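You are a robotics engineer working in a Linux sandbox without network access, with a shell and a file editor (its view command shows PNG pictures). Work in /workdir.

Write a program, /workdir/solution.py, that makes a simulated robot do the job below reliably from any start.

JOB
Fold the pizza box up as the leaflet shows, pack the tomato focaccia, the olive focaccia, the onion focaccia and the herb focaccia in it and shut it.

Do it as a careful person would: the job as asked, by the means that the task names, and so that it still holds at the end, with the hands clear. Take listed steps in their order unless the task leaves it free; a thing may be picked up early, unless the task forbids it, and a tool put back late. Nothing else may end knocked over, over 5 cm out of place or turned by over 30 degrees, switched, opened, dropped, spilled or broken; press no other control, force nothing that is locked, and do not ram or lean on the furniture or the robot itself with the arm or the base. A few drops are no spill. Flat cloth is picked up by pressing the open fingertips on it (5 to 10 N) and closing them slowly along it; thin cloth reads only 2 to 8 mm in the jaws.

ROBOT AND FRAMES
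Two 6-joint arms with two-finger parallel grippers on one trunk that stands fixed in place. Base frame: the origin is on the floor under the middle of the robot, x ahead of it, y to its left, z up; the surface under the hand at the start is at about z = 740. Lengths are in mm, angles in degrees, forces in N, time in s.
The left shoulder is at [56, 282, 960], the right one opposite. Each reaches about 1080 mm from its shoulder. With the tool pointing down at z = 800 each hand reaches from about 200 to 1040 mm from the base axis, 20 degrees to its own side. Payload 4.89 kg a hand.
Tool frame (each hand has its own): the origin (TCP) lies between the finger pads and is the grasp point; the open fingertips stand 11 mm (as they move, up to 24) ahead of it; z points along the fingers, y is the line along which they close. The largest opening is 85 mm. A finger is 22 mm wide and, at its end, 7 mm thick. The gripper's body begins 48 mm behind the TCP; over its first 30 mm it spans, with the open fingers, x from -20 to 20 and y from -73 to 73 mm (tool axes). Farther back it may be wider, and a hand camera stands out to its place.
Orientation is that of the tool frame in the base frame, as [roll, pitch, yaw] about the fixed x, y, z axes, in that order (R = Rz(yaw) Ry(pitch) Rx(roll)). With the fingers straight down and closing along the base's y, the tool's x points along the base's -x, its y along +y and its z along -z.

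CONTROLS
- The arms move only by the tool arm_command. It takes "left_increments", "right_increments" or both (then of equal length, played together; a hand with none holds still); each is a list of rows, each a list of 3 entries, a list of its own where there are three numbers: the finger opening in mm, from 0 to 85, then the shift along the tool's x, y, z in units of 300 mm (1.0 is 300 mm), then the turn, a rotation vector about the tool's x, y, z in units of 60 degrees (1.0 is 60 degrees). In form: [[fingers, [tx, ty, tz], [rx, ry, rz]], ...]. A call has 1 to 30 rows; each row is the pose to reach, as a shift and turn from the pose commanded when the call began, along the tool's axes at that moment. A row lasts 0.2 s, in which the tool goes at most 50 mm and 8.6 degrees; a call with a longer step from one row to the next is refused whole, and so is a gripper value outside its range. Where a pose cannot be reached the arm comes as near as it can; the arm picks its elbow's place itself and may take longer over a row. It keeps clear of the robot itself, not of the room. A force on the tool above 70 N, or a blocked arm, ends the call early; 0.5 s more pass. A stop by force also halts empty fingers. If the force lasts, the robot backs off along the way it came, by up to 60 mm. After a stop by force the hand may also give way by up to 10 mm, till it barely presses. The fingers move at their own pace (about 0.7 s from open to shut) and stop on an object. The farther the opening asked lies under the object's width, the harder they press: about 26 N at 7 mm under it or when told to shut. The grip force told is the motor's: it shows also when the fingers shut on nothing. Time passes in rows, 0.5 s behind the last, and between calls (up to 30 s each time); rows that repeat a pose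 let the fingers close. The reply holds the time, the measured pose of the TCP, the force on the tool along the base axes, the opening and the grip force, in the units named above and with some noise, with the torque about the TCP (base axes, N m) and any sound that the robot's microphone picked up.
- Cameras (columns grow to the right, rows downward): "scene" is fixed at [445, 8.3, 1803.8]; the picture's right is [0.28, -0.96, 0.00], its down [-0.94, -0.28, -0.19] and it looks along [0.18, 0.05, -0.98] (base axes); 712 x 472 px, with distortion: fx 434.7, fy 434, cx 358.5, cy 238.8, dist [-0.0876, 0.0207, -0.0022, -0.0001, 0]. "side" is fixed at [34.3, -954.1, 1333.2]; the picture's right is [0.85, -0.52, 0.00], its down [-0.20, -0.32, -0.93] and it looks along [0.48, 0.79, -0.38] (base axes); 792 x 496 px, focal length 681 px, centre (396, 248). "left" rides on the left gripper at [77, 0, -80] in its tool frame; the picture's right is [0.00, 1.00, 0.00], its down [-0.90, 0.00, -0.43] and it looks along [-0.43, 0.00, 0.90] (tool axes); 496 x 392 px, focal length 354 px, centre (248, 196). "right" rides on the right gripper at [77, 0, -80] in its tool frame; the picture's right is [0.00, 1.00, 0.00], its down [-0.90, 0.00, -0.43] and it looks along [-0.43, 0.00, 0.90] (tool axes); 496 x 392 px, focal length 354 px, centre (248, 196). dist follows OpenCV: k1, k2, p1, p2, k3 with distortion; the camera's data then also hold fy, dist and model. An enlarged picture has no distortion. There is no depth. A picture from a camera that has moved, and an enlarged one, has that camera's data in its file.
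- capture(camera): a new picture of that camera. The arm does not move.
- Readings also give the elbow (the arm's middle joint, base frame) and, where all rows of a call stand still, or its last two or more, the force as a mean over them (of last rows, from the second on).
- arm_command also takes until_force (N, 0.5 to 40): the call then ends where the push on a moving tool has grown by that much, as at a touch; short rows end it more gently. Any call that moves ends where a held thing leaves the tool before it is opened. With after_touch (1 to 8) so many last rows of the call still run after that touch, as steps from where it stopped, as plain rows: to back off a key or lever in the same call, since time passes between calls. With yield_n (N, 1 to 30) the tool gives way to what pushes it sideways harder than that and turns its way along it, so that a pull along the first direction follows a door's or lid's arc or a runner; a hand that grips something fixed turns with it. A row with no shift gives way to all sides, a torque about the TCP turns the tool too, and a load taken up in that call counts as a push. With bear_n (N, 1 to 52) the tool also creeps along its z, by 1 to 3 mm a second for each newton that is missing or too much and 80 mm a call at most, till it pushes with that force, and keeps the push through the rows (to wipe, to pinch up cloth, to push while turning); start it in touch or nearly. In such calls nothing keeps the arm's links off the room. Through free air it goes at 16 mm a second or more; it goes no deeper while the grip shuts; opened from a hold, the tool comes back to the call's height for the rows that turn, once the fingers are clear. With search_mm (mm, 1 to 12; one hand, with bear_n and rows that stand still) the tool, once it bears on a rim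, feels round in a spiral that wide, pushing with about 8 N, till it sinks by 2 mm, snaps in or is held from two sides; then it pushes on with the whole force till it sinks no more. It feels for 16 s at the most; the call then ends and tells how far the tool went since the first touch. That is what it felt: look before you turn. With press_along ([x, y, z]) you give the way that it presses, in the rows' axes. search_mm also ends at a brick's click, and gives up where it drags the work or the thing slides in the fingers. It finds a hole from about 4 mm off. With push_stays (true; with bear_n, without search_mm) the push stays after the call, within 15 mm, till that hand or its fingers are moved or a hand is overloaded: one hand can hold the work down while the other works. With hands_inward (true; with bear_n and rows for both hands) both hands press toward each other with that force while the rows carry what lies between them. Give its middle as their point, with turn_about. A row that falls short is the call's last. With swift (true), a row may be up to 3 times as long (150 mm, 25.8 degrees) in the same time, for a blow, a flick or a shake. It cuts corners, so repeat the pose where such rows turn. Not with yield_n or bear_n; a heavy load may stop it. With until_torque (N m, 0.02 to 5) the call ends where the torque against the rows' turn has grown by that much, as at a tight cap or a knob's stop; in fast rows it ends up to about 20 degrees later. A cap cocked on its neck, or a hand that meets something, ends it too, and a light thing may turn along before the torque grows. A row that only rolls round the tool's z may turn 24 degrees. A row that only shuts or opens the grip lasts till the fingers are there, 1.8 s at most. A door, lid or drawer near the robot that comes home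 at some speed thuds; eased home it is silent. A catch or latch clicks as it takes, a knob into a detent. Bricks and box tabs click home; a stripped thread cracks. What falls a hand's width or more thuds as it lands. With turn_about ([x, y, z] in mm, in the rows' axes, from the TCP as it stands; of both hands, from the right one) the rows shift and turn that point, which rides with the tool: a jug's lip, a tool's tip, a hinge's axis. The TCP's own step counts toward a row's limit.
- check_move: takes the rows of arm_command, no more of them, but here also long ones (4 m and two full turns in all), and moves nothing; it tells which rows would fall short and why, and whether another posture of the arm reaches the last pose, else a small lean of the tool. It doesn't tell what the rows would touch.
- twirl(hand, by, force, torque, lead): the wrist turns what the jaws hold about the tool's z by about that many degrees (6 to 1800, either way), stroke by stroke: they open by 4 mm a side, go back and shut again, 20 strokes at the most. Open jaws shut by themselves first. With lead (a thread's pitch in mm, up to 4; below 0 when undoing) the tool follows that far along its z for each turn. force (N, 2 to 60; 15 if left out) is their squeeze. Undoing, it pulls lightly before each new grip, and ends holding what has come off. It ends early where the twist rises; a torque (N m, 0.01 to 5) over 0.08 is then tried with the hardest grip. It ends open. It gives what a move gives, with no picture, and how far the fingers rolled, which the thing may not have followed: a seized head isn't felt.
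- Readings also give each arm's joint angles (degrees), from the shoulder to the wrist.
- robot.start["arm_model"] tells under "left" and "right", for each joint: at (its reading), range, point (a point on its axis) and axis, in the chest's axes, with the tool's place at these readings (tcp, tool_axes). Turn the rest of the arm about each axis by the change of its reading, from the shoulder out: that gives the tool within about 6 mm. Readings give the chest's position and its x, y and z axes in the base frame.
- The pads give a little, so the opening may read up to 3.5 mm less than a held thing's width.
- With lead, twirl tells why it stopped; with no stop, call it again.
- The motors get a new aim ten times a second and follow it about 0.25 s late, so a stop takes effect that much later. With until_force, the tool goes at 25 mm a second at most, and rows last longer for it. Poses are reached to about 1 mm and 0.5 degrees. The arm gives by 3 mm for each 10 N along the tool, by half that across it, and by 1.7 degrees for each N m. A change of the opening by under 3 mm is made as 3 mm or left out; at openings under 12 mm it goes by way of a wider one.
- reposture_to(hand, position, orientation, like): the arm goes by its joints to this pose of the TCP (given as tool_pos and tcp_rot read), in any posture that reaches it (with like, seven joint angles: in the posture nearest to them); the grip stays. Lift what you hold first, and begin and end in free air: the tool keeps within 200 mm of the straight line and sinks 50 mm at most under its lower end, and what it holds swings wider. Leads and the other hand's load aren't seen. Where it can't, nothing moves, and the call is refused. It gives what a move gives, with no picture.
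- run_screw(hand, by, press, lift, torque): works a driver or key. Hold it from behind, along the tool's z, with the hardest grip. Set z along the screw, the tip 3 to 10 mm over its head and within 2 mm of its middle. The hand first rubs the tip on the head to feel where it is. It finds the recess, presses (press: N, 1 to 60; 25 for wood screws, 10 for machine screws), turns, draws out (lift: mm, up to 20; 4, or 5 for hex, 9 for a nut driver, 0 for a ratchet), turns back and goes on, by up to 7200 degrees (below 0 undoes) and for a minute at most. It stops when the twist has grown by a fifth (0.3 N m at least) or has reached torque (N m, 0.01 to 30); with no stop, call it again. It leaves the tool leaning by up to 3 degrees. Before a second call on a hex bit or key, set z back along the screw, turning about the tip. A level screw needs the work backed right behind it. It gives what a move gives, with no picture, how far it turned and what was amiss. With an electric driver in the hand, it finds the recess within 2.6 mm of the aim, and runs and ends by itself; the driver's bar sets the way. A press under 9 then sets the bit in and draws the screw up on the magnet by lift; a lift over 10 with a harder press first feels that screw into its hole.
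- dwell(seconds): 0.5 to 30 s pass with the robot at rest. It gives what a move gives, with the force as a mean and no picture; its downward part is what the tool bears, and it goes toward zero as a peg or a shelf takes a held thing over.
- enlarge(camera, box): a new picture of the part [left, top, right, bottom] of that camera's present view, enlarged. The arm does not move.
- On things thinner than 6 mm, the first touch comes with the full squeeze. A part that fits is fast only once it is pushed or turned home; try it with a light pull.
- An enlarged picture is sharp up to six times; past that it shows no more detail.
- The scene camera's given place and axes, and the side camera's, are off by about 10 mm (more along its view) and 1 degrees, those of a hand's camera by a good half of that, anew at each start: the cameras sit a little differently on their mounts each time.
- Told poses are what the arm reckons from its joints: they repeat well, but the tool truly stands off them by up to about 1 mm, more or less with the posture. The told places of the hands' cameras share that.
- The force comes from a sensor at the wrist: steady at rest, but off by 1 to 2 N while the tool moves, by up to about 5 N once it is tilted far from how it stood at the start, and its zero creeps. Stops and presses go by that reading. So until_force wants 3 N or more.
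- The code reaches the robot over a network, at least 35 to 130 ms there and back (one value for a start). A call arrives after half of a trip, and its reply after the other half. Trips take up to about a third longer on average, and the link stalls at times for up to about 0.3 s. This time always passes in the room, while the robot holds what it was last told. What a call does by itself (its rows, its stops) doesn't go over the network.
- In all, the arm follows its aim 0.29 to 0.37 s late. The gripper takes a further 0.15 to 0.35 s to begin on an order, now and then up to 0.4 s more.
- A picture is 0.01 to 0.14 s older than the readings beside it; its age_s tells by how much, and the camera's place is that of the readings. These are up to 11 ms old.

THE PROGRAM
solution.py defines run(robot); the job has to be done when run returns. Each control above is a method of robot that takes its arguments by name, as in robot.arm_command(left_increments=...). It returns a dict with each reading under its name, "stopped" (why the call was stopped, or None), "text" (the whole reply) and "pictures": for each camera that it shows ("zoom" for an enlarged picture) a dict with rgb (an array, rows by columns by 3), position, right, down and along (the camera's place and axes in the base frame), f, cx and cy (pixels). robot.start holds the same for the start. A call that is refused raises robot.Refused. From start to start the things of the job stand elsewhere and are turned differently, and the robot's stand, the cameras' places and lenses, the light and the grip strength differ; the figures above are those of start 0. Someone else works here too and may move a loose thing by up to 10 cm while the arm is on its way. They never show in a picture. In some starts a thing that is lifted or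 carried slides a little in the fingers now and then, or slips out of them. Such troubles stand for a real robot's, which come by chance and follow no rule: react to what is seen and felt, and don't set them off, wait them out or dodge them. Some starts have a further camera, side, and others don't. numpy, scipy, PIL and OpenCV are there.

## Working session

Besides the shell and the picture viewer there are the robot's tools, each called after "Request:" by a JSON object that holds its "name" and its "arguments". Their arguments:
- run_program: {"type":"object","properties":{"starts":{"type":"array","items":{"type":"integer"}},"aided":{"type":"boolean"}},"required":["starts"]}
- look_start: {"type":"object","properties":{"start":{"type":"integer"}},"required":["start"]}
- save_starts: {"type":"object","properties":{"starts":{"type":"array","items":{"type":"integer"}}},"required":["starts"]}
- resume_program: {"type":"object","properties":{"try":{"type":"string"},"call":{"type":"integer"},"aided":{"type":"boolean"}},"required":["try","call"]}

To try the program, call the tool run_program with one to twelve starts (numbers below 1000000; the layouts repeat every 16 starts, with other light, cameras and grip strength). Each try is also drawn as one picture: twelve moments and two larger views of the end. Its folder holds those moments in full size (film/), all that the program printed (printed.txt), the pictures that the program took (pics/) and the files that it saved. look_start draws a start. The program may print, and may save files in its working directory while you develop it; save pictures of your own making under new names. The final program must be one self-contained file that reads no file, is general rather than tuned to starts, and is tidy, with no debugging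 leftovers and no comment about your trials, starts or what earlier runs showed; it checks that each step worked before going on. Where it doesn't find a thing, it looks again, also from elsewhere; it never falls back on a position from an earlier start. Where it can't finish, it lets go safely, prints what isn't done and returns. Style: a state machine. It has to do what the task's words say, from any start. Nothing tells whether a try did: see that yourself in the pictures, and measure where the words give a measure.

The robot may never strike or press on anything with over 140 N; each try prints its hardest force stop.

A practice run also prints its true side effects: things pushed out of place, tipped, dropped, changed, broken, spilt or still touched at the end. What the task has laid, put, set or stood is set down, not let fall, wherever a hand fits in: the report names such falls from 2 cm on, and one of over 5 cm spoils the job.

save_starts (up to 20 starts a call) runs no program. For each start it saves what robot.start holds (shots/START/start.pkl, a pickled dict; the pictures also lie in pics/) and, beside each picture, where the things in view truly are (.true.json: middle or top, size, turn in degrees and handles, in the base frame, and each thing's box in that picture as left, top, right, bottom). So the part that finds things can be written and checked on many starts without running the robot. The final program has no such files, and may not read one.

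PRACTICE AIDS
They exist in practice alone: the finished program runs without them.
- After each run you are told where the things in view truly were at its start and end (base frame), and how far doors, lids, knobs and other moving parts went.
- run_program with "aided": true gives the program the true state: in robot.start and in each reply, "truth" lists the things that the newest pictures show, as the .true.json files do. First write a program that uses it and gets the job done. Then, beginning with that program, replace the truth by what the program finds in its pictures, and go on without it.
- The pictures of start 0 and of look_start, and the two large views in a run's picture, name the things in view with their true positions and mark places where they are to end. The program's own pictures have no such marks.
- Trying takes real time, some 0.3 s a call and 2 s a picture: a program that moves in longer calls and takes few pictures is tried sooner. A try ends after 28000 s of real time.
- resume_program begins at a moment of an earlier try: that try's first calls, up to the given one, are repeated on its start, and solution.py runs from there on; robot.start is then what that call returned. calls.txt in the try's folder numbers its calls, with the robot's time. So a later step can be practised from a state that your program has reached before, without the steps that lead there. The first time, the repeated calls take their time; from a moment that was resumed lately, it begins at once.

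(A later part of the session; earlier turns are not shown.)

```bash
cd /workdir && wc -l src/*.py && cat src/a_head.py src/b_motion.py
```

```text
   63 src/a_head.py
  219 src/b_motion.py
  379 src/c_vision.py
  748 src/d_job.py
  108 src/dev.py
   21 src/e1.py
   47 src/e2.py
   35 src/e3.py
   21 src/e_run.py
   53 src/lib0.py
   10 src/x.py
   10 src/x_main.py
 1714 total
"""Fold a pizza box from its flat blank, pack four pieces of focaccia and shut it.

Lengths are in mm and angles in degrees. The box frame has its origin on the table under
the middle of the box's base, X away from the robot, Y toward the lid and Z up.
"""
from collections import Counter, namedtuple

import cv2
import numpy as np
from scipy import ndimage
from scipy.optimize import least_squares
from scipy.spatial.transform import Rotation

LEFT, RIGHT = "left", "right"
EX, EY, EZ = np.eye(3)


class Trouble(Exception):
    """A step could not be done."""


def vec(*values):
    return np.array(values, float)


def turn(axis, degrees):
    return Rotation.from_rotvec(np.asarray(axis, float) * degrees, degrees=True).as_matrix()


def sin(degrees):
    return np.sin(np.radians(degrees))


def cos(degrees):
    return np.cos(np.radians(degrees))


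def wrap(degrees, period=360.0):
    return (degrees + period / 2) % period - period / 2


def heading(v):
    return float(np.degrees(np.arctan2(v[1], v[0])))


def norm(v):
    return float(np.linalg.norm(v))


class Frame:
    """An upright frame in the robot's base frame."""

    def __init__(self, origin, yaw):
        self.origin, self.yaw = np.array(origin, float), float(yaw)
        self.axes = turn(EZ, yaw)

    def world(self, points):
        return np.asarray(points, float) @ self.axes.T + self.origin

    def local(self, points):
        return (np.asarray(points, float) - self.origin) @ self.axes


# ---------------------------------------------------------------------------- hands and arms

DOWN = np.diag([-1.0, 1.0, -1.0])
TIP = 24.0                  # the shut fingertips stand this far ahead of the TCP
TIP_HALF = vec(11.0, 6.5)   # half the cross-section of the shut fingertips
GIVE = vec(0.15, 0.15, 0.3)  # mm that the arm gives per newton, along the tool's axes
ROW_MM, ROW_DEG, ROWS = 45.0, 8.0, 30


def attitude(spin=0.0, lean=0.0, toward=0.0):
    """Fingers down, the hand turned by spin (at 0 its camera faces the robot), then leant
    so that the fingers point toward the given heading."""
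    return turn(vec(sin(toward), -cos(toward), 0), lean) @ turn(EZ, spin) @ DOWN


def split_attitude(rot):
    """The rotation vector of the lean, and the spin."""
    axis = np.cross(-EZ, rot[:, 2])
    lean = axis / max(norm(axis), 1e-9) * np.degrees(np.arctan2(norm(axis), -rot[2, 2]))
    return lean, heading((turn(lean, -1) @ rot @ DOWN)[:, 0])


def tip_reach(width):
    """How far the fingertips stand ahead of the TCP at this opening."""
    return TIP - 57.15 * (1 - np.sqrt(1 - ((width / 2 - 5) / 57.15) ** 2)) + 0.2


class Arm:
    """One arm: its kinematics, its last readings and the pose last commanded."""

    def __init__(self, side, start):
        self.side = side
        model = start["arm_model"][side]
        chest, axes = vec(*start["chest position"]), np.array(start["chest axes"], float)
        used = [i for i, (low, high) in enumerate(model["range"]) if high > low]
        self.used = used
        self.zero = np.array(model["at"], float)[used]
        self.limits = np.array(model["range"], float)[used]
        self.points = np.array(model["point"], float)[used] @ axes + chest
        self.axes = np.array(model["axis"], float)[used] @ axes
        self.tcp = vec(*model["tcp"]) @ axes + chest
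        self.tool = Rotation.from_matrix((np.array(model["tool_axes"], float) @ axes).T).as_matrix()
        self.read(start)
        self.aim_pos, self.aim_rot = self.pos, self.rot
        self.aim_width = float(np.clip(self.width, 0, 85))
        self.bias = np.zeros(3)
        self.holding = False

    def read(self, reply):
        s = self.side
        self.pos = vec(*reply[s + "_tool_pos"])
        self.rot = Rotation.from_euler("xyz", reply[s + "_tcp_rot"], degrees=True).as_matrix()
        self.raw_force = vec(*reply[s + "_ft_force"])
        self.width = float(reply[s + "_width"])
        self.grip = float(reply[s + "_gripper_force"])
        self.joints = np.array(reply[s + "_joint angles"], float)[self.used]

    @property
    def force(self):
        return self.raw_force - self.bias

    @property
    def tip(self):
        return self.pos + TIP * self.rot[:, 2]

    def tare(self):
        self.bias = self.raw_force

    def chain(self, joints):
        """The joints' points and axes and the tool's pose at these joint angles."""
        rot, shift, points, axes = np.eye(3), np.zeros(3), [], []
        for point, axis, angle in zip(self.points, self.axes, joints - self.zero):
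            points.append(rot @ point + shift)
            axes.append(rot @ axis)
            step = cv2.Rodrigues(axis * np.radians(angle))[0]
            rot, shift = rot @ step, rot @ (point - step @ point) + shift
        return np.array(points), np.array(axes), rot @ self.tcp + shift, rot @ self.tool

    def solve(self, pos, rot, joints=None):
        """Joint angles for a pose in the arm's usual posture, or None if it is out of reach."""
        if joints is None:
            joints = self.zero.copy()
            out = heading(pos - self.points[0]) - heading(self.tcp - self.points[0])
            joints[0] += out * self.axes[0, 2]
            spun = self.spin(pos, rot) - self.spin(self.tcp, self.tool) - out
            joints[5] += spun * np.sign(self.axes[5, 2])
        for _ in range(40):
            points, axes, at, facing = self.chain(joints)
            miss = np.r_[pos - at, 200 * cv2.Rodrigues(rot @ facing.T)[0].ravel()]
            if norm(miss) < 0.2:
                return joints
            jacobian = np.vstack([np.cross(axes, at - points).T, 200 * axes.T])
            step = np.degrees(np.linalg.solve(jacobian.T @ jacobian + 30 * np.eye(6), jacobian.T @ miss))
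            joints = joints + step * min(1.0, 20 / np.abs(step).max())
        return None

    def slack(self, pos, rot):
        """Degrees left to the nearest joint limit (a straight elbow is one); below 0: out of reach."""
        joints = self.solve(pos, rot)
        if joints is None:
            return -1.0
        room = np.minimum(joints - self.limits[:, 0], self.limits[:, 1] - joints)
        room[2] -= 12
        return float(room.min())

    def spin(self, pos, rot):
        """The hand's spin, counted so that the last joint stays inside its range."""
        wrist = pos - 242 * rot[:, 2] - self.points[0]
        inward = 1 if self.side == LEFT else -1
        middle = heading(wrist) + inward * np.degrees(np.arcsin(min(1, 133 / norm(wrist[:2]))))
        return middle + wrap(split_attitude(rot)[1] - middle)

    def rows(self, waypoints, step=ROW_MM):
        """Poses, one a row, from the present aim through waypoints (position, rotation, opening)."""
        pos, rot, poses = self.aim_pos, self.aim_rot, []
        for end_pos, end_rot, width in waypoints:
            lean, end_lean = split_attitude(rot)[0], split_attitude(end_rot)[0]
            spin, end_spin = self.spin(pos, rot), self.spin(end_pos, end_rot)
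            turning = np.hypot(norm(end_lean - lean), end_spin - spin) * 1.08
            count = max(1, int(np.ceil(max(norm(end_pos - pos) / step, turning / ROW_DEG))))
            for f in np.arange(1, count + 1) / count:
                facing = turn(lean + f * (end_lean - lean), 1) @ turn(EZ, spin + f * (end_spin - spin)) @ DOWN
                poses.append((pos + f * (end_pos - pos), facing, width))
            pos, rot = end_pos, end_rot
        return poses

    def stay(self, count, width=None):
        return [(self.aim_pos, self.aim_rot, self.aim_width if width is None else width)] * count

    def increments(self, poses):
        back = self.aim_rot.T
        return [[float(width), (back @ (pos - self.aim_pos) / 300).tolist(),
                 (Rotation.from_matrix(back @ rot).as_rotvec(degrees=True) / 60).tolist()]
                for pos, rot, width in poses]

    def track(self, goal):
        """Updates the aim after a call; goal is None where the robot changed the aim itself."""
        felt = self.force if norm(self.force) > 2.5 else np.zeros(3)
        seen = self.pos - self.rot @ (GIVE * (self.rot.T @ felt))
        if goal is None:
            self.aim_pos, self.aim_rot = seen, self.rot
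        elif felt.any():
            self.aim_pos, self.aim_rot = goal
        else:
            off = seen - goal[0]
            twist = Rotation.from_matrix(self.rot @ goal[1].T).as_rotvec(degrees=True)
            self.aim_pos = goal[0] + off * (1.0 if norm(off) > 2 else 0.35)
            self.aim_rot = turn(twist, 1.0 if norm(twist) > 1 else 0.35) @ goal[1]


class Body:
    """The robot's controls in base-frame terms."""

    def __init__(self, robot):
        self.robot = robot
        self.left, self.right = Arm(LEFT, robot.start), Arm(RIGHT, robot.start)
        self.clicks = 0

    def note(self, reply):
        self.clicks += str(reply.get("heard")).count("click")
        self.left.read(reply)
        self.right.read(reply)
        return reply

    def play(self, paths, **options):
        """Plays rows of poses, given per arm. Returns why it was stopped, or None."""
        length = max(map(len, paths.values()))
        for first in range(0, length, ROWS):
            parts = {arm: (poses + poses[-1:] * length)[first:min(first + ROWS, length)]
                     for arm, poses in paths.items()}
            rows = {arm.side + "_increments": arm.increments(poses) for arm, poses in parts.items()}
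            stopped = self.note(self.robot.arm_command(**rows, **options))["stopped"]
            for arm, poses in parts.items():
                arm.aim_width = poses[-1][2]
                arm.track(None if stopped or "bear_n" in options else poses[-1][:2])
                arm.holding = bool(options.get("push_stays"))
            if stopped:
                return stopped
        return None

    def move(self, arm, *waypoints, step=ROW_MM, **options):
        """Goes through the waypoints; a stop by force is a trouble."""
        left_over = list(waypoints)
        for _ in range(4):
            stopped = self.play({arm: arm.rows(left_over, step)}, **options)
            if not stopped:
                return
            if "left the tool" not in stopped:
                raise Trouble(f"the {arm.side} hand was stopped: {stopped}")
            nearest = int(np.argmin([norm(pos - arm.pos) for pos, _, _ in left_over]))
            left_over = left_over[nearest:]
        raise Trouble(f"the {arm.side} hand was stopped again and again")

    def set_width(self, arm, width):
        if abs(width - arm.aim_width) > 0.1:
            self.play({arm: arm.stay(4, width)})

    def bear(self, arm, force, direction, poses, **options):
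        """Plays rows while the hand presses along a base-frame direction."""
        along = (arm.aim_rot.T @ direction).tolist()
        return self.play({arm: poses}, bear_n=float(force), press_along=along, **options)

    def press(self, arm, force, direction, **options):
        """Creeps along a direction till the hand pushes with that force. Tells whether it does."""
        for _ in range(3):
            self.bear(arm, force, direction, arm.stay(8), **options)
            if -arm.force @ direction > 0.7 * force:
                return True
        return False

    def wait(self, seconds):
        self.note(self.robot.dwell(seconds=seconds))

    def look(self, camera, box=None):
        if box is None:
            return self.robot.capture(camera=camera)["pictures"][camera]
        return self.robot.enlarge(camera=camera, box=[int(v) for v in box])["pictures"]["zoom"]
```

```bash
cd /workdir && cat src/c_vision.py
```

```text
# ---------------------------------------------------------------------------- the box's shape

TABLE, CARD = 740.0, 3.0
NEAR, FAR = -1, 1


class Panel:
    """A convex panel of the blank: its outline when flat, and the crease that it turns about."""

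    def __init__(self, parent, hinge, out, outline):
        self.parent, self.hinge, self.axis = parent, vec(*hinge, CARD / 2), np.cross(out, EZ)
        self.corners = np.array([(x, y, z) for z in (0, CARD) for x, y in outline], float)


def blank_panels():
    def across(*half):
        return list(half) + [(-x, y) for x, y in half[::-1]]

    panels = {
        "base": Panel(None, (0, 0), EX, across((91.5, -96.5), (91.5, 96.5))),
        "back wall": Panel("base", (0, 96.5), EY, across((92.5, 96.5), (92.5, 144.5))),
        "lid": Panel("back wall", (0, 144.5), EY, across((88.5, 144.5), (88.5, 327.5))),
        "flap": Panel("lid", (0, 327.5), EY, across((83, 327.5), (71, 368))),
        "front wall": Panel("base", (0, -96.5), -EY, across((92.5, -96.5), (92.5, -144.5))),
        "wall top": Panel("front wall", (0, -144.5), -EY, across((92.5, -144.5), (89, -151.4))),
        "inner wall": Panel("wall top", (0, -151.4), -EY, across((89, -151.4), (86, -198.5))),
    }
    for s in (NEAR, FAR):
        def mirrored(*outline):
            return [(s * x, y) for x, y in outline]

        panels["side", s] = Panel("base", (91.5 * s, 0), s * EX, mirrored(
            (91.5, -93.2), (140, -93.2), (140, 93.2), (91.5, 93.2)))
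        panels["back ear", s] = Panel(("side", s), (0, 93.2), EY, mirrored(
            (95, 93.2), (138, 93.2), (138, 129), (128, 150), (95, 150)))
        panels["front ear", s] = Panel(("side", s), (0, -93.2), -EY, mirrored(
            (95, -93.2), (138, -93.2), (138, -134), (128, -154), (95, -154)))
        panels["wing", s] = Panel("lid", (87 * s, 0), s * EX, mirrored(
            (87, 150.5), (98, 155), (109, 165), (119.5, 180), (127, 196), (127, 306), (87, 322.5)))
        panels["tab", s] = Panel("inner wall", (0, -198.5), -EY, mirrored(
            (34, -198.5), (67, -198.5), (67, -201.5), (34, -201.5)))
    return panels


PANELS = blank_panels()


def folded(angles):
    """The corners of every panel in the box frame, with the creases at these angles."""
    poses = {None: (np.eye(3), np.zeros(3))}
    for name, panel in PANELS.items():
        rot, shift = poses[panel.parent]
        step = cv2.Rodrigues(panel.axis * np.radians(angles.get(name, 0.0)))[0]
        poses[name] = rot @ step, rot @ (panel.hinge - step @ panel.hinge) + shift
    return [panel.corners @ poses[name][0].T + poses[name][1] for name, panel in PANELS.items()]


# ---------------------------------------------------------------------------- pictures

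def ramp(values, zero, one):
    return np.clip((values - zero) / (one - zero), 0, 1)


def lookup(image, pixels, outside=0.0):
    """The image's values at an array of (column, row) places."""
    rows_columns = np.moveaxis(pixels[..., ::-1], -1, 0) - 0.5
    return ndimage.map_coordinates(image.astype(np.float32), rows_columns, order=1, cval=outside)


def smoothed(picture):
    return cv2.GaussianBlur(picture["rgb"].astype(np.float32), (0, 0), 1.0) + 2


def stone_colour(pictures):
    """The colour that a camera gives the table's neutral stone, the bluest thing in its pictures."""
    pixels = np.vstack([smoothed(picture).reshape(-1, 3) for picture in pictures])
    pixels = pixels[pixels.max(1) < 252]
    stone = pixels[pixels[:, 2] > np.percentile(pixels[:, 2], 91)]
    return np.median(stone / stone[:, 1:2], 0) * np.median(stone[:, 1])


class View:
    """A picture with its camera. Its colours are told against that of the stone."""

    def __init__(self, picture, mount=None, white=None):
        self.picture = picture
        self.mount = np.zeros(6) if mount is None else mount
        self.axes = np.array([picture["right"], picture["down"], picture["along"]], float)
        self.focal = vec(picture["f"], picture.get("fy", picture["f"]))
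        self.centre = vec(picture["cx"], picture["cy"])
        rgb = smoothed(picture) / (stone_colour([picture]) if white is None else white)
        self.size = vec(*rgb.shape[1::-1])
        self.light = rgb[..., 1]
        self.red, self.yellow = np.log(rgb[..., 0] / rgb[..., 1]), np.log(rgb[..., 1] / rgb[..., 2])
        warm, ochre = rgb[..., 0] - rgb[..., 2], rgb[..., 1] - rgb[..., 2]
        self.card = ramp(warm, 0.05, 0.12) * ramp(self.yellow - self.red, -0.02, 0.03) * ramp(ochre, 0.24, 0.2)
        self.dark = (cv2.GaussianBlur(self.light, (0, 0), 2.5) < 0.36) & (cv2.GaussianBlur(warm, (0, 0), 2.5) < 0.07)
        self.bread = (ochre > 0.16) & (self.yellow > 0.28) & (self.red > 0.03) & (self.yellow - self.red > 0.04)
        self.board = (self.red > 0.16) & (self.yellow - self.red < 0.04) & (self.light < 0.5)

    def camera(self, mount=None):
        """The camera's place and axes, given how it sits on its mount (mm and degrees)."""
        mount = self.mount if mount is None else mount
        twist = cv2.Rodrigues(np.radians(mount[3:]))[0]
        return self.picture["position"] + mount[:3] @ self.axes, twist.T @ self.axes

    def project(self, points, mount=None):
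        place, axes = self.camera(mount)
        local = (points - place) @ axes.T
        x, y = np.moveaxis(local[..., :2] / np.maximum(local[..., 2:], 20), -1, 0)
        if self.picture.get("dist") is not None:
            k1, k2, p1, p2, k3 = self.picture["dist"]
            r2 = np.minimum(x * x + y * y, 2.0)
            gain = 1 + r2 * (k1 + r2 * (k2 + r2 * k3))
            x, y = (x * gain + 2 * p1 * x * y + p2 * (r2 + 2 * x * x),
                    y * gain + 2 * p2 * x * y + p1 * (r2 + 2 * y * y))
        return np.stack([x, y], -1) * self.focal + self.centre

    def on_plane(self, pixels, height):
        """Where the rays of an undistorted picture meet a level plane."""
        place, axes = self.camera()
        flat = (pixels - self.centre) / self.focal
        rays = np.concatenate([flat, np.ones_like(flat[..., :1])], -1) @ axes
        return place + rays * (height - place[2]) / rays[..., 2:]

    def sees(self, pixels, margin=0.0):
        return np.all((pixels > margin) & (pixels < self.size - margin), -1)


def hull_edges(pixels):
    """The edges of the points' convex hull: the indices of their ends, and their outward normals."""
    first = cv2.convexHull(pixels.astype(np.float32), returnPoints=False).ravel()
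    second = np.roll(first, -1)
    run = pixels[second] - pixels[first]
    normals = run[:, ::-1] * vec(1, -1) / np.maximum(np.linalg.norm(run, axis=1, keepdims=True), 1e-9)
    return first, second, normals


def outside_by(points, pixels):
    """How far the points lie outside the convex hull of the pixels."""
    first, _, normals = hull_edges(pixels)
    return (points @ normals.T - np.sum(pixels[first] * normals, 1)).max(-1)


class Outline:
    """Points of the box's expected outline in a view, each with the card's edge found near it."""

    def __init__(self, view, box, angles, reach):
        self.view = view
        shapes = [view.project(box.world(corners)) for corners in folded(angles)]
        rows, offset = [], 0
        for pixels in shapes:
            for i, j, normal in zip(*hull_edges(pixels)):
                count = min(int(norm(pixels[j] - pixels[i]) / 4), 200)
                rows += [(offset + i, offset + j, (k + 0.5) / count, *normal) for k in range(count)]
            offset += len(pixels)
        rows = np.array(rows)
        self.ends, self.share, self.normals = rows[:, :2].astype(int), rows[:, 2:3], rows[:, 3:]
        at = self.pixels(box, angles)
        beyond = at[:, None] + vec(1, 3, 6)[:, None] * self.normals[:, None]
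        free = np.all([outside_by(beyond, pixels).min(1) > 0 for pixels in shapes], 0)
        hidden = lookup(view.dark, at[:, None] + vec(-5, 0, 5)[:, None] * self.normals[:, None]).max(1) > 0.5
        self.keep(free & view.sees(at, 6) & ~hidden)
        at = self.pixels(box, angles)
        self.expected = len(at)

        steps = np.arange(-reach - 4, reach + 4.1, 0.5)
        across = at[:, None] + steps[:, None] * self.normals[:, None]
        kernel = np.r_[np.ones(8), 0, -np.ones(8)] / 8
        drop = ndimage.correlate1d(lookup(view.card, across, 0.5), kernel, axis=1)[:, 8:-8]
        best = (drop - 0.004 * np.abs(steps[8:-8])).argmax(1)
        self.found = at + steps[8:-8][best, None] * self.normals
        hidden = lookup(view.dark, self.found + 4 * self.normals, 1.0) > 0.5
        clear = (drop[np.arange(len(at)), best] > 0.55) & ~hidden
        self.found = self.found[clear]
        self.keep(clear)

    def keep(self, chosen):
        self.ends, self.share, self.normals = self.ends[chosen], self.share[chosen], self.normals[chosen]

    def pixels(self, box, angles, mount=None):
        corners = box.world(np.vstack(folded(angles)))
        points = corners[self.ends[:, 0]] * (1 - self.share) + corners[self.ends[:, 1]] * self.share
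        return self.view.project(points, mount)

    def misses(self, box, angles, mount=None):
        return np.sum((self.pixels(box, angles, mount) - self.found) * self.normals, 1)


def shifted(box, change):
    return Frame(box.origin + vec(*change[:2], 0), box.yaw + change[2])


def fit_box(views, box, angles, loose=(), reaches=(16, 8, 4, 3)):
    """Fits the box's place and the loose creases to its outline.
    Also tells how many points of the outline were found where they belong, and their share."""
    angles = dict(angles)
    for reach in reaches:
        outlines = [Outline(view, box, angles, reach) for view in views]

        def changed(change):
            return shifted(box, change), {**angles, **{n: angles[n] + d for n, d in zip(loose, change[3:])}}

        def misses(change):
            leash = change * np.r_[0.1, 0.1, 0.3, [0.15] * len(loose)]
            return np.concatenate([outline.misses(*changed(change)) for outline in outlines] + [leash])

        fit = least_squares(misses, np.zeros(3 + len(loose)), loss="cauchy", f_scale=reach / 4, max_nfev=12)
        box, angles = changed(fit.x)
    good = int(np.sum(np.abs(fit.fun[:-len(fit.x)]) < 2))
    return box, angles, good, good / max(1, sum(outline.expected for outline in outlines))


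def fit_mounts(views, box):
    """Finds how the hands' cameras sit from views of the flat blank, given per hand.
    Also tells the blank's place and the least share of its outline that agrees in a view."""
    mounts = {side: np.zeros(6) for side in views}
    for reach in (24, 12, 6, 3):
        outlines = [(k, Outline(view, box, {}, reach)) for k, side in enumerate(views) for view in views[side]]

        def misses(values):
            place, seats = shifted(box, values), values[3:].reshape(-1, 6)
            leash = (seats * np.repeat([0.5, 4.0], 3)).ravel()
            return np.concatenate([outline.misses(place, {}, seats[k]) for k, outline in outlines] + [leash])

        start = np.r_[np.zeros(3), np.concatenate(list(mounts.values()))]
        values = least_squares(misses, start, loss="soft_l1", f_scale=reach / 4, max_nfev=15).x
        box, mounts = shifted(box, values), dict(zip(views, values[3:].reshape(-1, 6)))
        for side in views:
            for view in views[side]:
                view.mount = mounts[side]
    return mounts, box, min(np.sum(np.abs(o.misses(box, {})) < 2) / max(1, o.expected) for _, o in outlines)


def grid(*axes):
    return np.stack(np.meshgrid(*axes, indexing="ij"), -1).reshape(-1, len(axes))


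def search_box(view, around, angles, span, swing):
    """Searches a view for the box, within span and swing of a frame.
    Tells the best frame, its score from 0 to 1, and the score of the given frame."""
    bodies = folded(angles)
    inner = np.vstack([0.75 * corners + 0.25 * corners.mean(0) for corners in bodies])[::2]
    floor = grid(np.arange(-180, 181, 20.0), np.arange(-240, 421, 20.0))
    gap = np.min([outside_by(floor, corners[:, :2]) for corners in bodies], 0)
    inner = np.vstack([inner, np.pad(floor[gap < -4][::3], ((0, 0), (0, 1)))])
    outer = np.pad(floor[(gap > 10) & (gap < 40)], ((0, 0), (0, 1)))
    card = cv2.GaussianBlur(view.card, (0, 0), 2)

    def scores(frame, shifts):
        means = [lookup(card, view.project(frame.world(points) + shifts[:, None])).mean(1) for points in (inner, outer)]
        return means[0] - means[1]

    best = -1.0, around
    for far, step, wide, tick in ((span, 20.0, swing, 5.0), (16, 4.0, 4.5, 1.5)):
        shifts, middle = grid(*[np.arange(-far, far + 1, step)] * 2, [0.0]), best[1]
        for yaw in np.arange(-wide, wide + 0.1, tick):
            row = scores(shifted(middle, (0, 0, yaw)), shifts)
            if row.max() > best[0]:
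                best = float(row.max()), shifted(middle, (*shifts[row.argmax(), :2], yaw))
    return best[1], best[0], float(scores(around, np.zeros((1, 3)))[0])


def guess_angles(view, box, angles, names):
    """The angles with those of the named creases chosen so that the box covers the card in view best."""
    weight = np.where(view.dark, 0, view.card - 0.5)
    before = np.array([angles.get(name, 0.0) for name in names])

    def score(values):
        cover = np.zeros(weight.shape, np.uint8)
        for corners in folded({**angles, **dict(zip(names, values))}):
            cv2.fillConvexPoly(cover, cv2.convexHull(view.project(box.world(corners)).astype(np.int32)), 1)
        return weight[cover > 0].sum() - np.abs(values - before).sum()

    best = max(grid(*[np.arange(0, 121, 4.0 * len(names))] * len(names)), key=score)
    return {**angles, **dict(zip(names, best))}


def find_edge(view, box):
    """The x of the table's near edge in front of the box, where speckled stone meets the floor."""
    grain = cv2.blur(np.abs(view.light - cv2.GaussianBlur(view.light, (0, 0), 2)), (5, 5))
    stone = (np.abs(view.red) < 0.08) & (np.abs(view.yellow) < 0.1) & ~view.dark & (grain > 0.012)
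    table = stone - 1.0 * (view.red > 0.2)
    xs, ys = box.origin[0] + np.arange(-420, -20, 2.5), np.arange(-480, 480, 4.0)
    best = 0.0, None
    for slope in np.arange(-0.04, 0.041, 0.008):
        points = grid(xs, ys, [TABLE])
        points += np.outer(points[:, 1], slope * EX) + box.origin[1] * EY
        level = lookup(table, view.project(points)).reshape(len(xs), -1).mean(1)
        rise = np.convolve(level, np.r_[np.ones(8), -np.ones(8)] / 8, "valid")
        if rise.max() > max(best[0], 0.5):
            best = rise.max(), float(xs[rise.argmax() + 8] - 1.25)
    return best[1]


def blobs_on_table(view, mask, height, edge):
    """The patches of a picture's mask over the table, each as points at that height."""
    xs, ys = np.arange(edge + 15, edge + 650, 3.0), np.arange(-750, 750, 3.0)
    points = grid(xs, ys, [height]).reshape(len(xs), len(ys), 3)
    patches = ndimage.binary_closing(lookup(mask, view.project(points)) > 0.5, iterations=2)
    labels, count = ndimage.label(ndimage.binary_opening(patches, iterations=2))
    return [points[labels == k] for k in range(1, count + 1)]


# ---------------------------------------------------------------------------- the focaccia

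KINDS = ("tomato", "olive", "onion", "herb")
CRUST = 20.0                # the height of a piece's top
BOARD = 10.0


class Piece(Frame):
    """Where a piece lies, with its length along X."""

    def __init__(self, origin, yaw, exact=False):
        super().__init__(origin, yaw)
        self.exact = exact


def topping(red, yellow, light):
    """The kind of topping that has this colour, if any."""
    if red < -0.1:
        return "herb"
    if red > 0.25 and yellow < 0.0:
        return "onion"
    if red > 0.55:
        return "tomato"
    return "olive" if light < 0.36 and red < 0.25 and yellow < 0.3 else None


def find_pieces(view, foot):
    """The pieces in a hand's view by their kinds, if they lie at that height. The toppings tell
    a piece's place roughly; its outline does so exactly, where all of it shows."""
    bread = ndimage.binary_opening(view.bread)
    whole = ndimage.binary_fill_holes(ndimage.binary_closing(bread, iterations=2))
    patches = ndimage.label(whole)[0]
    spots, count = ndimage.label(ndimage.binary_erosion(whole & ~bread))
    toppings = {}
    for k in range(1, count + 1):
        spot = spots == k
        kind = topping(*(np.median(image[spot]) for image in (view.red, view.yellow, view.light)))
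        if kind and spot.sum() > 5:
            place = view.on_plane(np.argwhere(spot).mean(0)[::-1] + 0.5, foot + CRUST)
            toppings.setdefault(kind, []).append((*place[:2], patches[spot][0]))
    pieces = {}
    for kind, marks in toppings.items():
        marks = np.array(marks)
        marks = marks[np.linalg.norm(marks[:, :2] - np.median(marks[:, :2], 0), axis=1) < 45]
        if len(marks) >= 3:
            pixels = np.argwhere(patches == np.bincount(marks[:, 2].astype(int)).argmax())[:, ::-1] + 0.5
            middle, size, yaw = cv2.minAreaRect(view.on_plane(pixels, foot + CRUST)[:, :2].astype(np.float32))
            if view.sees(pixels, 2).all() and 61 < max(size) < 78 and 40 < min(size) < 56:
                pieces[kind] = Piece((*middle, foot), yaw + 90 * (size[1] > size[0]), True)
            else:
                middle = marks[:, :2].mean(0)
                pieces[kind] = Piece((*middle, foot), heading(np.linalg.svd(marks[:, :2] - middle)[2][0]), False)
    return pieces


def lying_pieces(view, box):
    """The pieces in a hand's view, each on what it lies on: the board, or else the table or the box's floor."""
    ring = grid(np.linspace(-46, 46, 9), np.linspace(-36, 36, 7), [0.0])
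    ring = ring[np.max(np.abs(ring[:, :2]) / vec(46, 36), 1) > 0.99]
    pieces = find_pieces(view, TABLE + CARD / 2)
    for kind, piece in find_pieces(view, TABLE + BOARD).items():
        outside = np.abs(box.local(piece.origin)[:2]).max() > 100
        if outside and lookup(view.board, view.project(piece.world(ring))).mean() > 0.2:
            pieces[kind] = piece
    return pieces


def slide_in_fingers(view, piece):
    """How far a held piece lies along its length from where it should, told by the edge between
    its pale cut face and its crust. None if no such edge shows."""
    xs = np.arange(-54, -12, 0.5)
    strip = piece.world(grid(xs, np.linspace(-19, 19, 20), [CRUST]))
    crust = np.percentile(lookup(view.yellow, view.project(strip)).reshape(len(xs), -1), 80, axis=1)
    rise = np.convolve(np.minimum(crust, 0.55), np.r_[np.ones(6), -np.ones(6)] / 6, "valid")
    return float(xs[rise.argmax() + 6]) + 33.5 if rise.max() > 0.1 else None
```

```bash
cd /workdir && sed -n 1,400p src/d_job.py
```

```text
# ---------------------------------------------------------------------------- working the card

HOLD_N, EDGE_N = 45.0, 20.0
CLEAR = 130.0               # fingertips at this height pass over the open box
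WALL = 51.0                 # the height of the folded walls


class Crease:
    """A panel's hinge in the box frame: a point of it, the way the flat panel runs from it,
    the panel's width, and the way it starts to fold."""

    def __init__(self, point, out, width, up=EZ):
        self.point, self.out, self.width, self.up = vec(*point), out, width, up

    def along(self, angle):
        return self.out * cos(angle) + self.up * sin(angle)

    def back(self, angle):
        """The normal of the face that is pushed."""
        return self.out * sin(angle) - self.up * cos(angle)

    def face(self, angle, reach):
        return self.point + self.along(angle) * reach + self.back(angle) * CARD / 2

    def touch(self, angle, reach, rot):
        """Where the shut fingertips are when they touch the panel at that angle."""
        return touching(self.face(angle, reach), self.back(angle), rot)


def touching(point, normal, rot):
    """Where the middle of the fingertips is when their end touches a face at that point."""
    lead = np.clip((rot.T @ normal)[:2] / 0.05, -1, 1) * TIP_HALF
    return point + rot[:, :2] @ lead


def lid_crease(wall):
    return Crease(vec(0, 96.5, 1.5) + 48 * vec(0, cos(wall), sin(wall)), EY, 183)


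class Hands:
    """The hands' moves on the box, all given in the box frame."""

    def __init__(self, robot):
        self.body = Body(robot)
        self.left, self.right = self.body.left, self.body.right
        self.box = None

    def pose(self, tip, rot, width=0.0):
        """The waypoint for the fingertips at a place and in an attitude."""
        rot = self.box.axes @ rot
        return self.box.world(tip) - tip_reach(width) * rot[:, 2], rot, width

    def other(self, arm):
        return self.left if arm is self.right else self.right

    def tip(self, arm):
        return self.box.local(arm.pos + tip_reach(arm.aim_width) * arm.rot[:, 2])

    def rise(self, arm, height=CLEAR):
        lift = TABLE + height - (arm.pos + tip_reach(arm.aim_width) * arm.rot[:, 2])[2]
        if lift > 2:
            self.body.move(arm, (arm.aim_pos + lift * EZ, arm.aim_rot, arm.aim_width))

    def travel(self, arm, tip, rot, width=0.0, height=CLEAR):
        """Goes over everything to the place, or above it."""
        self.rise(arm, height)
        self.body.move(arm, self.pose(vec(tip[0], tip[1], max(height, tip[2])), rot, width))

    def approach(self, arm, tip, rot, width=0.0, height=CLEAR):
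        """Goes above the place, then down to it, feeling its way at the last."""
        self.travel(arm, tip, rot, width, height)
        if height - tip[2] > 80:
            self.body.move(arm, self.pose(vec(tip[0], tip[1], tip[2] + 60), rot, width))
        self.body.move(arm, self.pose(tip, rot, width), step=15, until_force=7)
        arm.tare()

    def stand_back(self, arm):
        if arm is self.left and self.tip(arm)[1] < 340:
            self.travel(arm, vec(-20, 370, 160), attitude(-45), arm.aim_width)
        if arm is self.right and self.tip(arm)[1] > -170:
            self.travel(arm, vec(-20, -200, 160), attitude(45), arm.aim_width)

    def pin(self, arm, spot, rot, force=HOLD_N, top=CARD):
        """Pins the card to the table with one hand, unless it does so already."""
        if not arm.holding or norm(self.tip(arm)[:2] - spot) > 15:
            self.stand_back(self.other(arm))
            self.approach(arm, vec(*spot, top + 9), rot)
        if arm.force[2] < 0.7 * force and not self.body.press(arm, force, -EZ, push_stays=True):
            raise Trouble("the holding hand found nothing to press on")

    def lever(self, arm, crease, angle, force):
        """Presses toward a crease and swings round it, so that the friction carries the panel up.
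        Tells whether the panel is still on the finger."""
        out, start = self.box.axes @ crease.out, self.tip(arm)
        while arm.force @ out < 0.88 * force:
            if (start - self.tip(arm)) @ crease.out > 10:
                return arm.force @ out > 2
            more = np.clip((force - arm.force @ out) / 2.2, 1.5, 5)
            self.body.move(arm, (arm.aim_pos - more * out, arm.aim_rot, 0.0), step=5)
        arc = [self.box.axes @ (crease.along(a) - crease.out) * crease.width + 3 * EZ - out
               for a in np.linspace(0, angle, int(angle * crease.width / 290) + 1)[1:]]
        self.body.play({arm: [(arm.aim_pos + shift, arm.aim_rot, 0.0) for shift in arc]})
        return arm.force @ out > 2

    def beside(self, crease, rot):
        """Where the fingertips stand on the table next to a flat panel's edge."""
        return touching(crease.point + crease.out * (crease.width + 8), crease.out, rot) * vec(1, 1, 0)

    def pry(self, arm, crease, angle, rot):
        """Lifts a flat panel by its edge, with the finger that stands beside it."""
        start = self.beside(crease, rot)
        for _ in range(3):
            self.body.move(arm, self.pose(start - 4 * EZ, rot), self.pose(start - 11 * crease.out - 4 * EZ, rot), step=5)
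            held = self.lever(arm, crease, angle, EDGE_N)
            dbg(self, 'pried', held)
            if held:
                return
            self.let_down(arm, crease, rot)
        raise Trouble("a panel would not lift")

    def let_down(self, arm, crease, rot):
        """Draws the finger back from a lifted panel."""
        self.body.move(arm, self.pose(self.beside(crease, rot) + EZ * max(4, 0.6 * self.tip(arm)[2]), rot), step=10)

    def sweep(self, crease, rot):
        """The waypoints by which an upright finger pushes a panel up to 90 degrees."""
        tips = [touching(crease.face(angle, crease.width), crease.out, rot) - crease.out * 3 - EZ * 11
                for angle in range(20, 91, 10)]
        return [self.pose(tip, rot) for tip in [self.beside(crease, rot) + 1.5 * EZ] + tips]

    def settle(self, arm, waypoint, seconds=8):
        """Makes up for the arm's give, then keeps the crease bent so that it takes a set."""
        for _ in range(2):
            miss = waypoint[0] - arm.pos
            if norm(miss) > 1:
                self.body.move(arm, (arm.aim_pos + miss, *waypoint[1:]), step=3)
        self.body.wait(seconds)

    def raise_panel(self, arm, crease, now, angle, aside=0.0):
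        """Folds a panel over from where it stands now. A flat one is first pried up; the finger
        then works aside from there along Y, clear of the holding hand."""
        rot = attitude()
        self.approach(arm, self.beside(crease, rot) + (now >= 12) * aside * EY + 8 * EZ, rot, height=75)
        if now < 12:
            self.pry(arm, crease, 36, rot)
            self.let_down(arm, crease, rot)
        crease = Crease(crease.point + aside * EY, crease.out, crease.width)
        sweep = self.sweep(crease, rot)
        if angle > 125:
            over = self.pose(crease.face(angle, crease.width), rot)
        else:
            over = self.pose(crease.touch(angle, crease.width - 11, rot), rot)
        self.body.move(arm, *sweep, over, step=10)
        self.settle(arm, over)
        dbg(self, 'over', angle)
        self.body.move(arm, sweep[-1], sweep[-3] if angle > 125 else sweep[3], step=14)

    def fold_ear(self, arm, side, end, angle):
        """Pushes an ear round its upright crease; end is 1 at the back and -1 at the front."""
        crease, rot = Crease((92.5 * side, 93.2 * end, 22), end * EY, 56, up=-side * EX), attitude(0, 28, -90 * end)

        def pushed(to, give=0.7):
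            return self.pose(touching(crease.face(to, 42) - give * crease.back(to), crease.back(to), rot), rot)

        self.approach(arm, touching(crease.point + crease.out * 36 + 22 * side * EX, side * EX, rot), rot, height=75)
        self.body.move(arm, *[pushed(a) for a in np.r_[0:angle:12, angle]], step=12)
        self.settle(arm, pushed(angle, 0))
        dbg(self, 'ear over', angle)
        self.body.move(arm, *[pushed(a) for a in np.arange(angle - 15, 65, -15)], step=12)

    def lift_front(self):
        """Pries the whole front up, which breaks the crease at the front wall's top, bends that
        crease on, takes a deeper hold and raises the front wall."""
        arm, rot, whole = self.right, attitude(90), Crease((0, -96.5, 1.5), -EY, 102)
        self.approach(arm, self.beside(whole, rot) + 8 * EZ, rot, height=75)
        self.pry(arm, whole, 27, rot)
        stroke = [(-176, 42), (-176, 14), (-167, 30), (-157, 42), (-146, 50), (-133, 55)]
        self.body.move(arm, *[self.pose(vec(0, y, z), rot) for y, z in stroke], step=6)
        dbg(self, 'lifted')
        self.body.wait(3)
        self.body.move(arm, self.pose(vec(0, -160, 50), rot), self.pose(vec(0, -215, 50), rot), step=14)

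    def straddle(self, inner, lean, width):
        """The waypoint with the gripping edge of the right hand's inner fingertip at (Y, Z)."""
        middle = vec(0, *inner) - width / 2 * vec(0, cos(lean), sin(lean))
        return self.pose(middle, attitude(0, lean, 90), width)

    def roll_front(self):
        """Rolls the front over the ears with one finger and comes down astride the wall."""
        arm = self.right
        self.approach(arm, vec(0, -225, 22), attitude(), 0.0)
        self.body.move(arm, self.straddle((-210, 22), 25, 40), step=14)
        arc = [(-185, 30), (-165, 48), (-135, 68), (-110, 78), (-95, 81), (-83, 78), (-72, 71), (-65, 62), (-62, 51)]
        self.body.move(arm, *[self.straddle(point, 25, 40) for point in arc], step=8)
        dbg(self, 'rolled')
        down = ((40, 20), (30, 10), (22, 0))
        self.body.move(arm, *[self.straddle((-62.3, z), lean, 36 / cos(lean)) for z, lean in down], step=4)
        dbg(self, 'astride')
        self.body.move(arm, *[self.pose(vec(0, -85, 20), attitude(), 27)] * 2, step=4)

    def latch_front(self):
        """The right hand pinches the inner wall's foot over its slots; the left one presses on
        the wall's top, and the tabs click home as the pinch eases."""
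        left, right, aslant = self.left, self.right, attitude(0, 28, 0)
        for y, width in ((-85.5, 27), (-90.5, 14), (-93.6, 0)):
            self.body.move(right, *[self.pose(vec(-35, y, 11), aslant, width)] * 2, step=5)
            dbg(self, 'pinch', right.width, right.grip)
        if 8 < right.width < 11:
            self.approach(left, vec(60, -92, WALL + 13), attitude(-45), height=80)
            for force in (24, 30, 36, 44):
                self.body.press(left, force, -EZ, push_stays=True)
                for width in (0, 14):
                    self.body.set_width(right, width)
                    dbg(self, 'pressed', force, right.width, self.tip(left))
                if self.body.clicks >= 2:
                    break
        self.body.move(right, *[self.pose(vec(-35, -93, 14), aslant, 45)] * 4)
        self.travel(right, vec(-35, -200, 90), aslant, 45, 90)

    def wing_pose(self, wall, lid, width, back=0.0):
        """The left hand at the near wing, with the back wall and the lid at these angles."""
        rot = attitude(-90, 48 - (wall + lid), -90)
        grip = lid_crease(wall).point + turn(EX, wall + lid) @ vec(-87, 127, 21)
        return self.pose(grip + (12 - back) * rot[:, 2], rot, width)

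    def raise_back(self, now):
        """Takes the lid by a wing and creases the back wall with it."""
        arm = self.left
        self.rise(arm)
        self.body.move(arm, self.wing_pose(now, 0, 26, 120))
        self.body.move(arm, self.wing_pose(now, 0, 26, 50))
        self.body.move(arm, self.wing_pose(now, 0, 26), step=15, until_force=7)
        self.body.set_width(arm, 0)
        dbg(self, 'gripped', arm.width, arm.grip)
        if not 1.5 < arm.width < 7:
            raise Trouble("the wing is not in the fingers")
        self.body.move(arm, *[self.wing_pose(a, 0, 0) for a in np.arange(now, 90, 6)], self.wing_pose(92, 2, 0), step=20)
        self.body.wait(8)
        dbg(self, 'held')
        self.body.move(arm, *[self.wing_pose(a, 0, 0) for a in range(84, 53, -6)], step=20)
        self.body.set_width(arm, 26)
        self.body.move(arm, self.wing_pose(54, 0, 26, 90), step=25)

    def lid_pose(self, wall, lid, reach, lean, width):
        """The left hand with its front finger on the lid's outer face."""
        panel, across = lid_crease(wall), vec(0, cos(lean), -sin(lean))
        offset = width / 2 + (6.5 if across @ panel.back(wall + lid) > 0 else 0)
        return self.pose(panel.face(wall + lid, reach) + across * offset, attitude(0, lean, -90), width)

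    def flap_pose(self, lid, flap, reach):
        """The right hand's fingertips on the flap's outer face."""
        panel, rot = lid_crease(90), attitude(0, 30, 90)
        crease = Crease(panel.point + panel.along(90 + lid) * panel.width, EY, 40)
        return self.pose(crease.touch(90 + lid + flap, reach, rot), rot)

    def lower_lid(self, now):
        """Pushes the lid over from behind while the right hand holds the front wall. The rear
        finger then backs the lid, as the right hand tucks the flap in, and the front one presses it home."""
        left, right, move = self.left, self.right, self.body.move
        under = min(22, now - 12)
        move(left, self.lid_pose(50, 0, 300, 68, 0), *[self.lid_pose(under, 0, r, 68, 0) for r in (270, 215, 165)])
        up = [(40, 0, 160, 66), (58, 4, 140, 63), (75, 8, 120, 59), (90, 12, 100, 55)]
        move(left, *[self.lid_pose(*step, 0) for step in up], step=15)
        move(left, self.lid_pose(90, 24, 125, 52, 85))
        move(left, *[self.lid_pose(90, *step, 85) for step in [(34, 110, 46), (44, 96, 40), (52, 86, 35)]], step=12)
        dbg(self, 'half')
        self.rise(right, 64)
        move(right, self.pose(vec(0, -150, 80), attitude(0, 30, 90)), step=25)
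        move(left, *[self.lid_pose(90, *step, 85) for step in [(62, 76, 29), (70, 73, 25), (74, 78, 25)]], step=6)
        dbg(self, 'low')
        move(right, *[self.flap_pose(74, a, 30) for a in (35, 50, 65, 80, 95, 111)], step=8)
        dbg(self, 'tucked', shot=True)
        steps = [(76, 29, 77.3), (78, 26, 76.7), (80, 22, 76.2), (81, 20, 76)]
        self.body.play({left: [self.lid_pose(90, a, reach, 25, 85) for a, _, reach in steps],
                        right: [self.flap_pose(a, 111, reach) for a, reach, _ in steps]})
        dbg(self, 'entered', shot=True)
        move(right, *[self.pose(tip, attitude(0, 30, 90)) for tip in (vec(0, -105, 66), vec(0, -160, 110))], step=15)
        move(left, *[self.lid_pose(90, a, 75, 25, 85) for a in (86, 90, 92)], step=4)
        self.body.wait(8)
        dbg(self, 'down', shot=True)
        move(left, *[(left.aim_pos + shift, left.aim_rot, 85) for shift in (vec(0, 4, 10), vec(0, 20, 120))], step=10)


# ---------------------------------------------------------------------------- the job

SIDES, WINGS = [("side", NEAR), ("side", FAR)], [("wing", NEAR), ("wing", FAR)]
BACK_EARS, FRONT_EARS = [("back ear", FAR), ("back ear", NEAR)], [("front ear", NEAR), ("front ear", FAR)]
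FRONT, COVER = ["front wall", "wall top"], ["back wall", "lid"]
STEPS = ("the sides", "the back ears", "the front ears", "the front wall", "the lid's wings and flap", "the back wall")
SLOTS = dict(zip(KINDS, [(40, 38), (-40, 38), (40, -28), (-40, -28)]))
GRIP, GAPE = 45.6, 62.0     # the openings that hold a piece without a dent, and that pass over it
OVER = 68.0                 # the height at which a piece is carried
WORK_Y = 90.0               # both hands reach all of the box best with its base here
VISITS, TROUBLES = 14, 10   # how often a state may be entered, and how much may go wrong in all

Grasp = namedtuple("Grasp", "offset lean waypoint")


class Job(Hands):
    """The states of the job. Each looks, does one thing if it is still to be done,
    and returns the state that comes next."""

    def __init__(self, robot):
        super().__init__(robot)
        self.angles, self.mounts, self.whites = {}, {}, {}
        self.scene_error = np.zeros(3)
        self.edge, self.things = None, np.zeros((0, 3))
        self.pieces, self.packed, self.carried = {}, set(), None
        self.visits, self.folds_done, self.is_shut = Counter(), 0, False

    # ------------------------------------------------------------------------ looking

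    def view(self, arm):
        self.body.play({arm: arm.stay(1)})
        return View(self.body.look(arm.side), self.mounts.get(arm.side), self.whites.get(arm.side))

    def scene(self):
        view = View(self.body.look("scene"))
        view.mount = np.r_[view.axes @ self.scene_error, 0, 0, 0]
        return view

    def park(self, arm):
        """Takes a hand out of the scene camera's way."""
        self.rise(arm, 230)
        self.body.move(arm, (vec(400, 470 if arm is self.left else -470, 1010), attitude(), arm.aim_width))

    def see(self, arm, y, loose=(), height=166, x=0, rot=None):
        """Measures the box's place and the loose creases, with a hand above that place."""
        rot = attitude(-90 if arm is self.left else 90) if rot is None else rot
        for attempt in range(4):
            self.travel(arm, vec(x, y, height + 40 * (attempt // 2)), rot, GRIP if self.carried else 85.0)
            view = self.view(arm)
            box, angles = self.box, dict(self.angles)
            if attempt:
                box = search_box(view if attempt < 3 else self.scene(), box, angles, 120, 30)[0]
            for names in [loose] if loose in (FRONT, COVER) else [[name] for name in loose]:
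                angles = guess_angles(view, box, angles, names)
            box, angles, count, share = fit_box([view], box, angles, loose)
            dbg_see(self, view, box, angles, loose, count, share)
            if count > 50 and share > 0.5:
                moved = norm(box.origin - self.box.origin)
                self.box, self.angles = box, angles
                if moved < 25:
                    return view
        raise Trouble("the box does not look as it should")

    def hold_and_see(self, holder, spot, rot, *where):
        """Pins the box with one hand and measures it with the other."""
        for _ in range(3):
            self.pin(holder, spot, rot)
            self.see(self.other(holder), *where)
            if norm(self.tip(holder)[:2] - spot) < 15:
                return
        raise Trouble("the box does not stay under the holding hand")

    def look_round(self):
        """Notes where the board and the food lie."""
        view = self.scene()
        blobs = blobs_on_table(view, view.bread | view.board, TABLE + BOARD, self.edge)
        points = np.vstack([self.things] + [blob[::3] for blob in blobs if len(blob) > 60])
        self.things = points[self.gaps(self.box, points) > 0]

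    def gaps(self, box, points):
        """How far points lie from the ground that the box covers in that place."""
        local = box.local(points)[:, :2]
        return np.min([outside_by(local, corners[:, :2]) for corners in folded(self.angles)], 0)

    # ------------------------------------------------------------------------ getting ready

    def survey(self):
        for arm in (self.left, self.right):
            self.park(arm)
        view = self.scene()
        self.box, score, _ = search_box(view, Frame((750, 130, TABLE), 0), {}, 340, 40)
        self.box = fit_box([view], self.box, {}, reaches=(4, 2))[0]
        self.edge = find_edge(view, self.box)
        if score < 0.6 or self.edge is None:
            raise Trouble("the flat box and the table's edge are not to be seen")
        return self.calibrate

    def calibrate(self):
        """Finds how the hands' cameras sit, from three views of the blank each."""
        stand, views = Frame((min(self.box.origin[0], 700), self.box.origin[1], TABLE), 0), {}
        places = {self.right: [((-70, -20, 270), 0), ((0, -130, 240), 90), ((0, -50, 170), 90)],
                  self.left: [((-70, 120, 270), 0), ((0, 230, 240), -90), ((0, 90, 170), -90)]}
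        for arm in places:
            pictures = []
            for place, spin in places[arm]:
                self.body.move(arm, (stand.world(place), attitude(spin), 85.0))
                pictures.append(self.body.look(arm.side))
            self.whites[arm.side] = stone_colour(pictures)
            views[arm.side] = [View(picture, None, self.whites[arm.side]) for picture in pictures]
            if arm is self.right:
                self.park(arm)
        start = search_box(views[LEFT][0], self.box, {}, 60, 5)[0]
        mounts, box, share = fit_mounts(views, start)
        dbg_cal(self, views, mounts, box, share)
        if share < 0.6:
            return self.survey
        view = self.scene()
```

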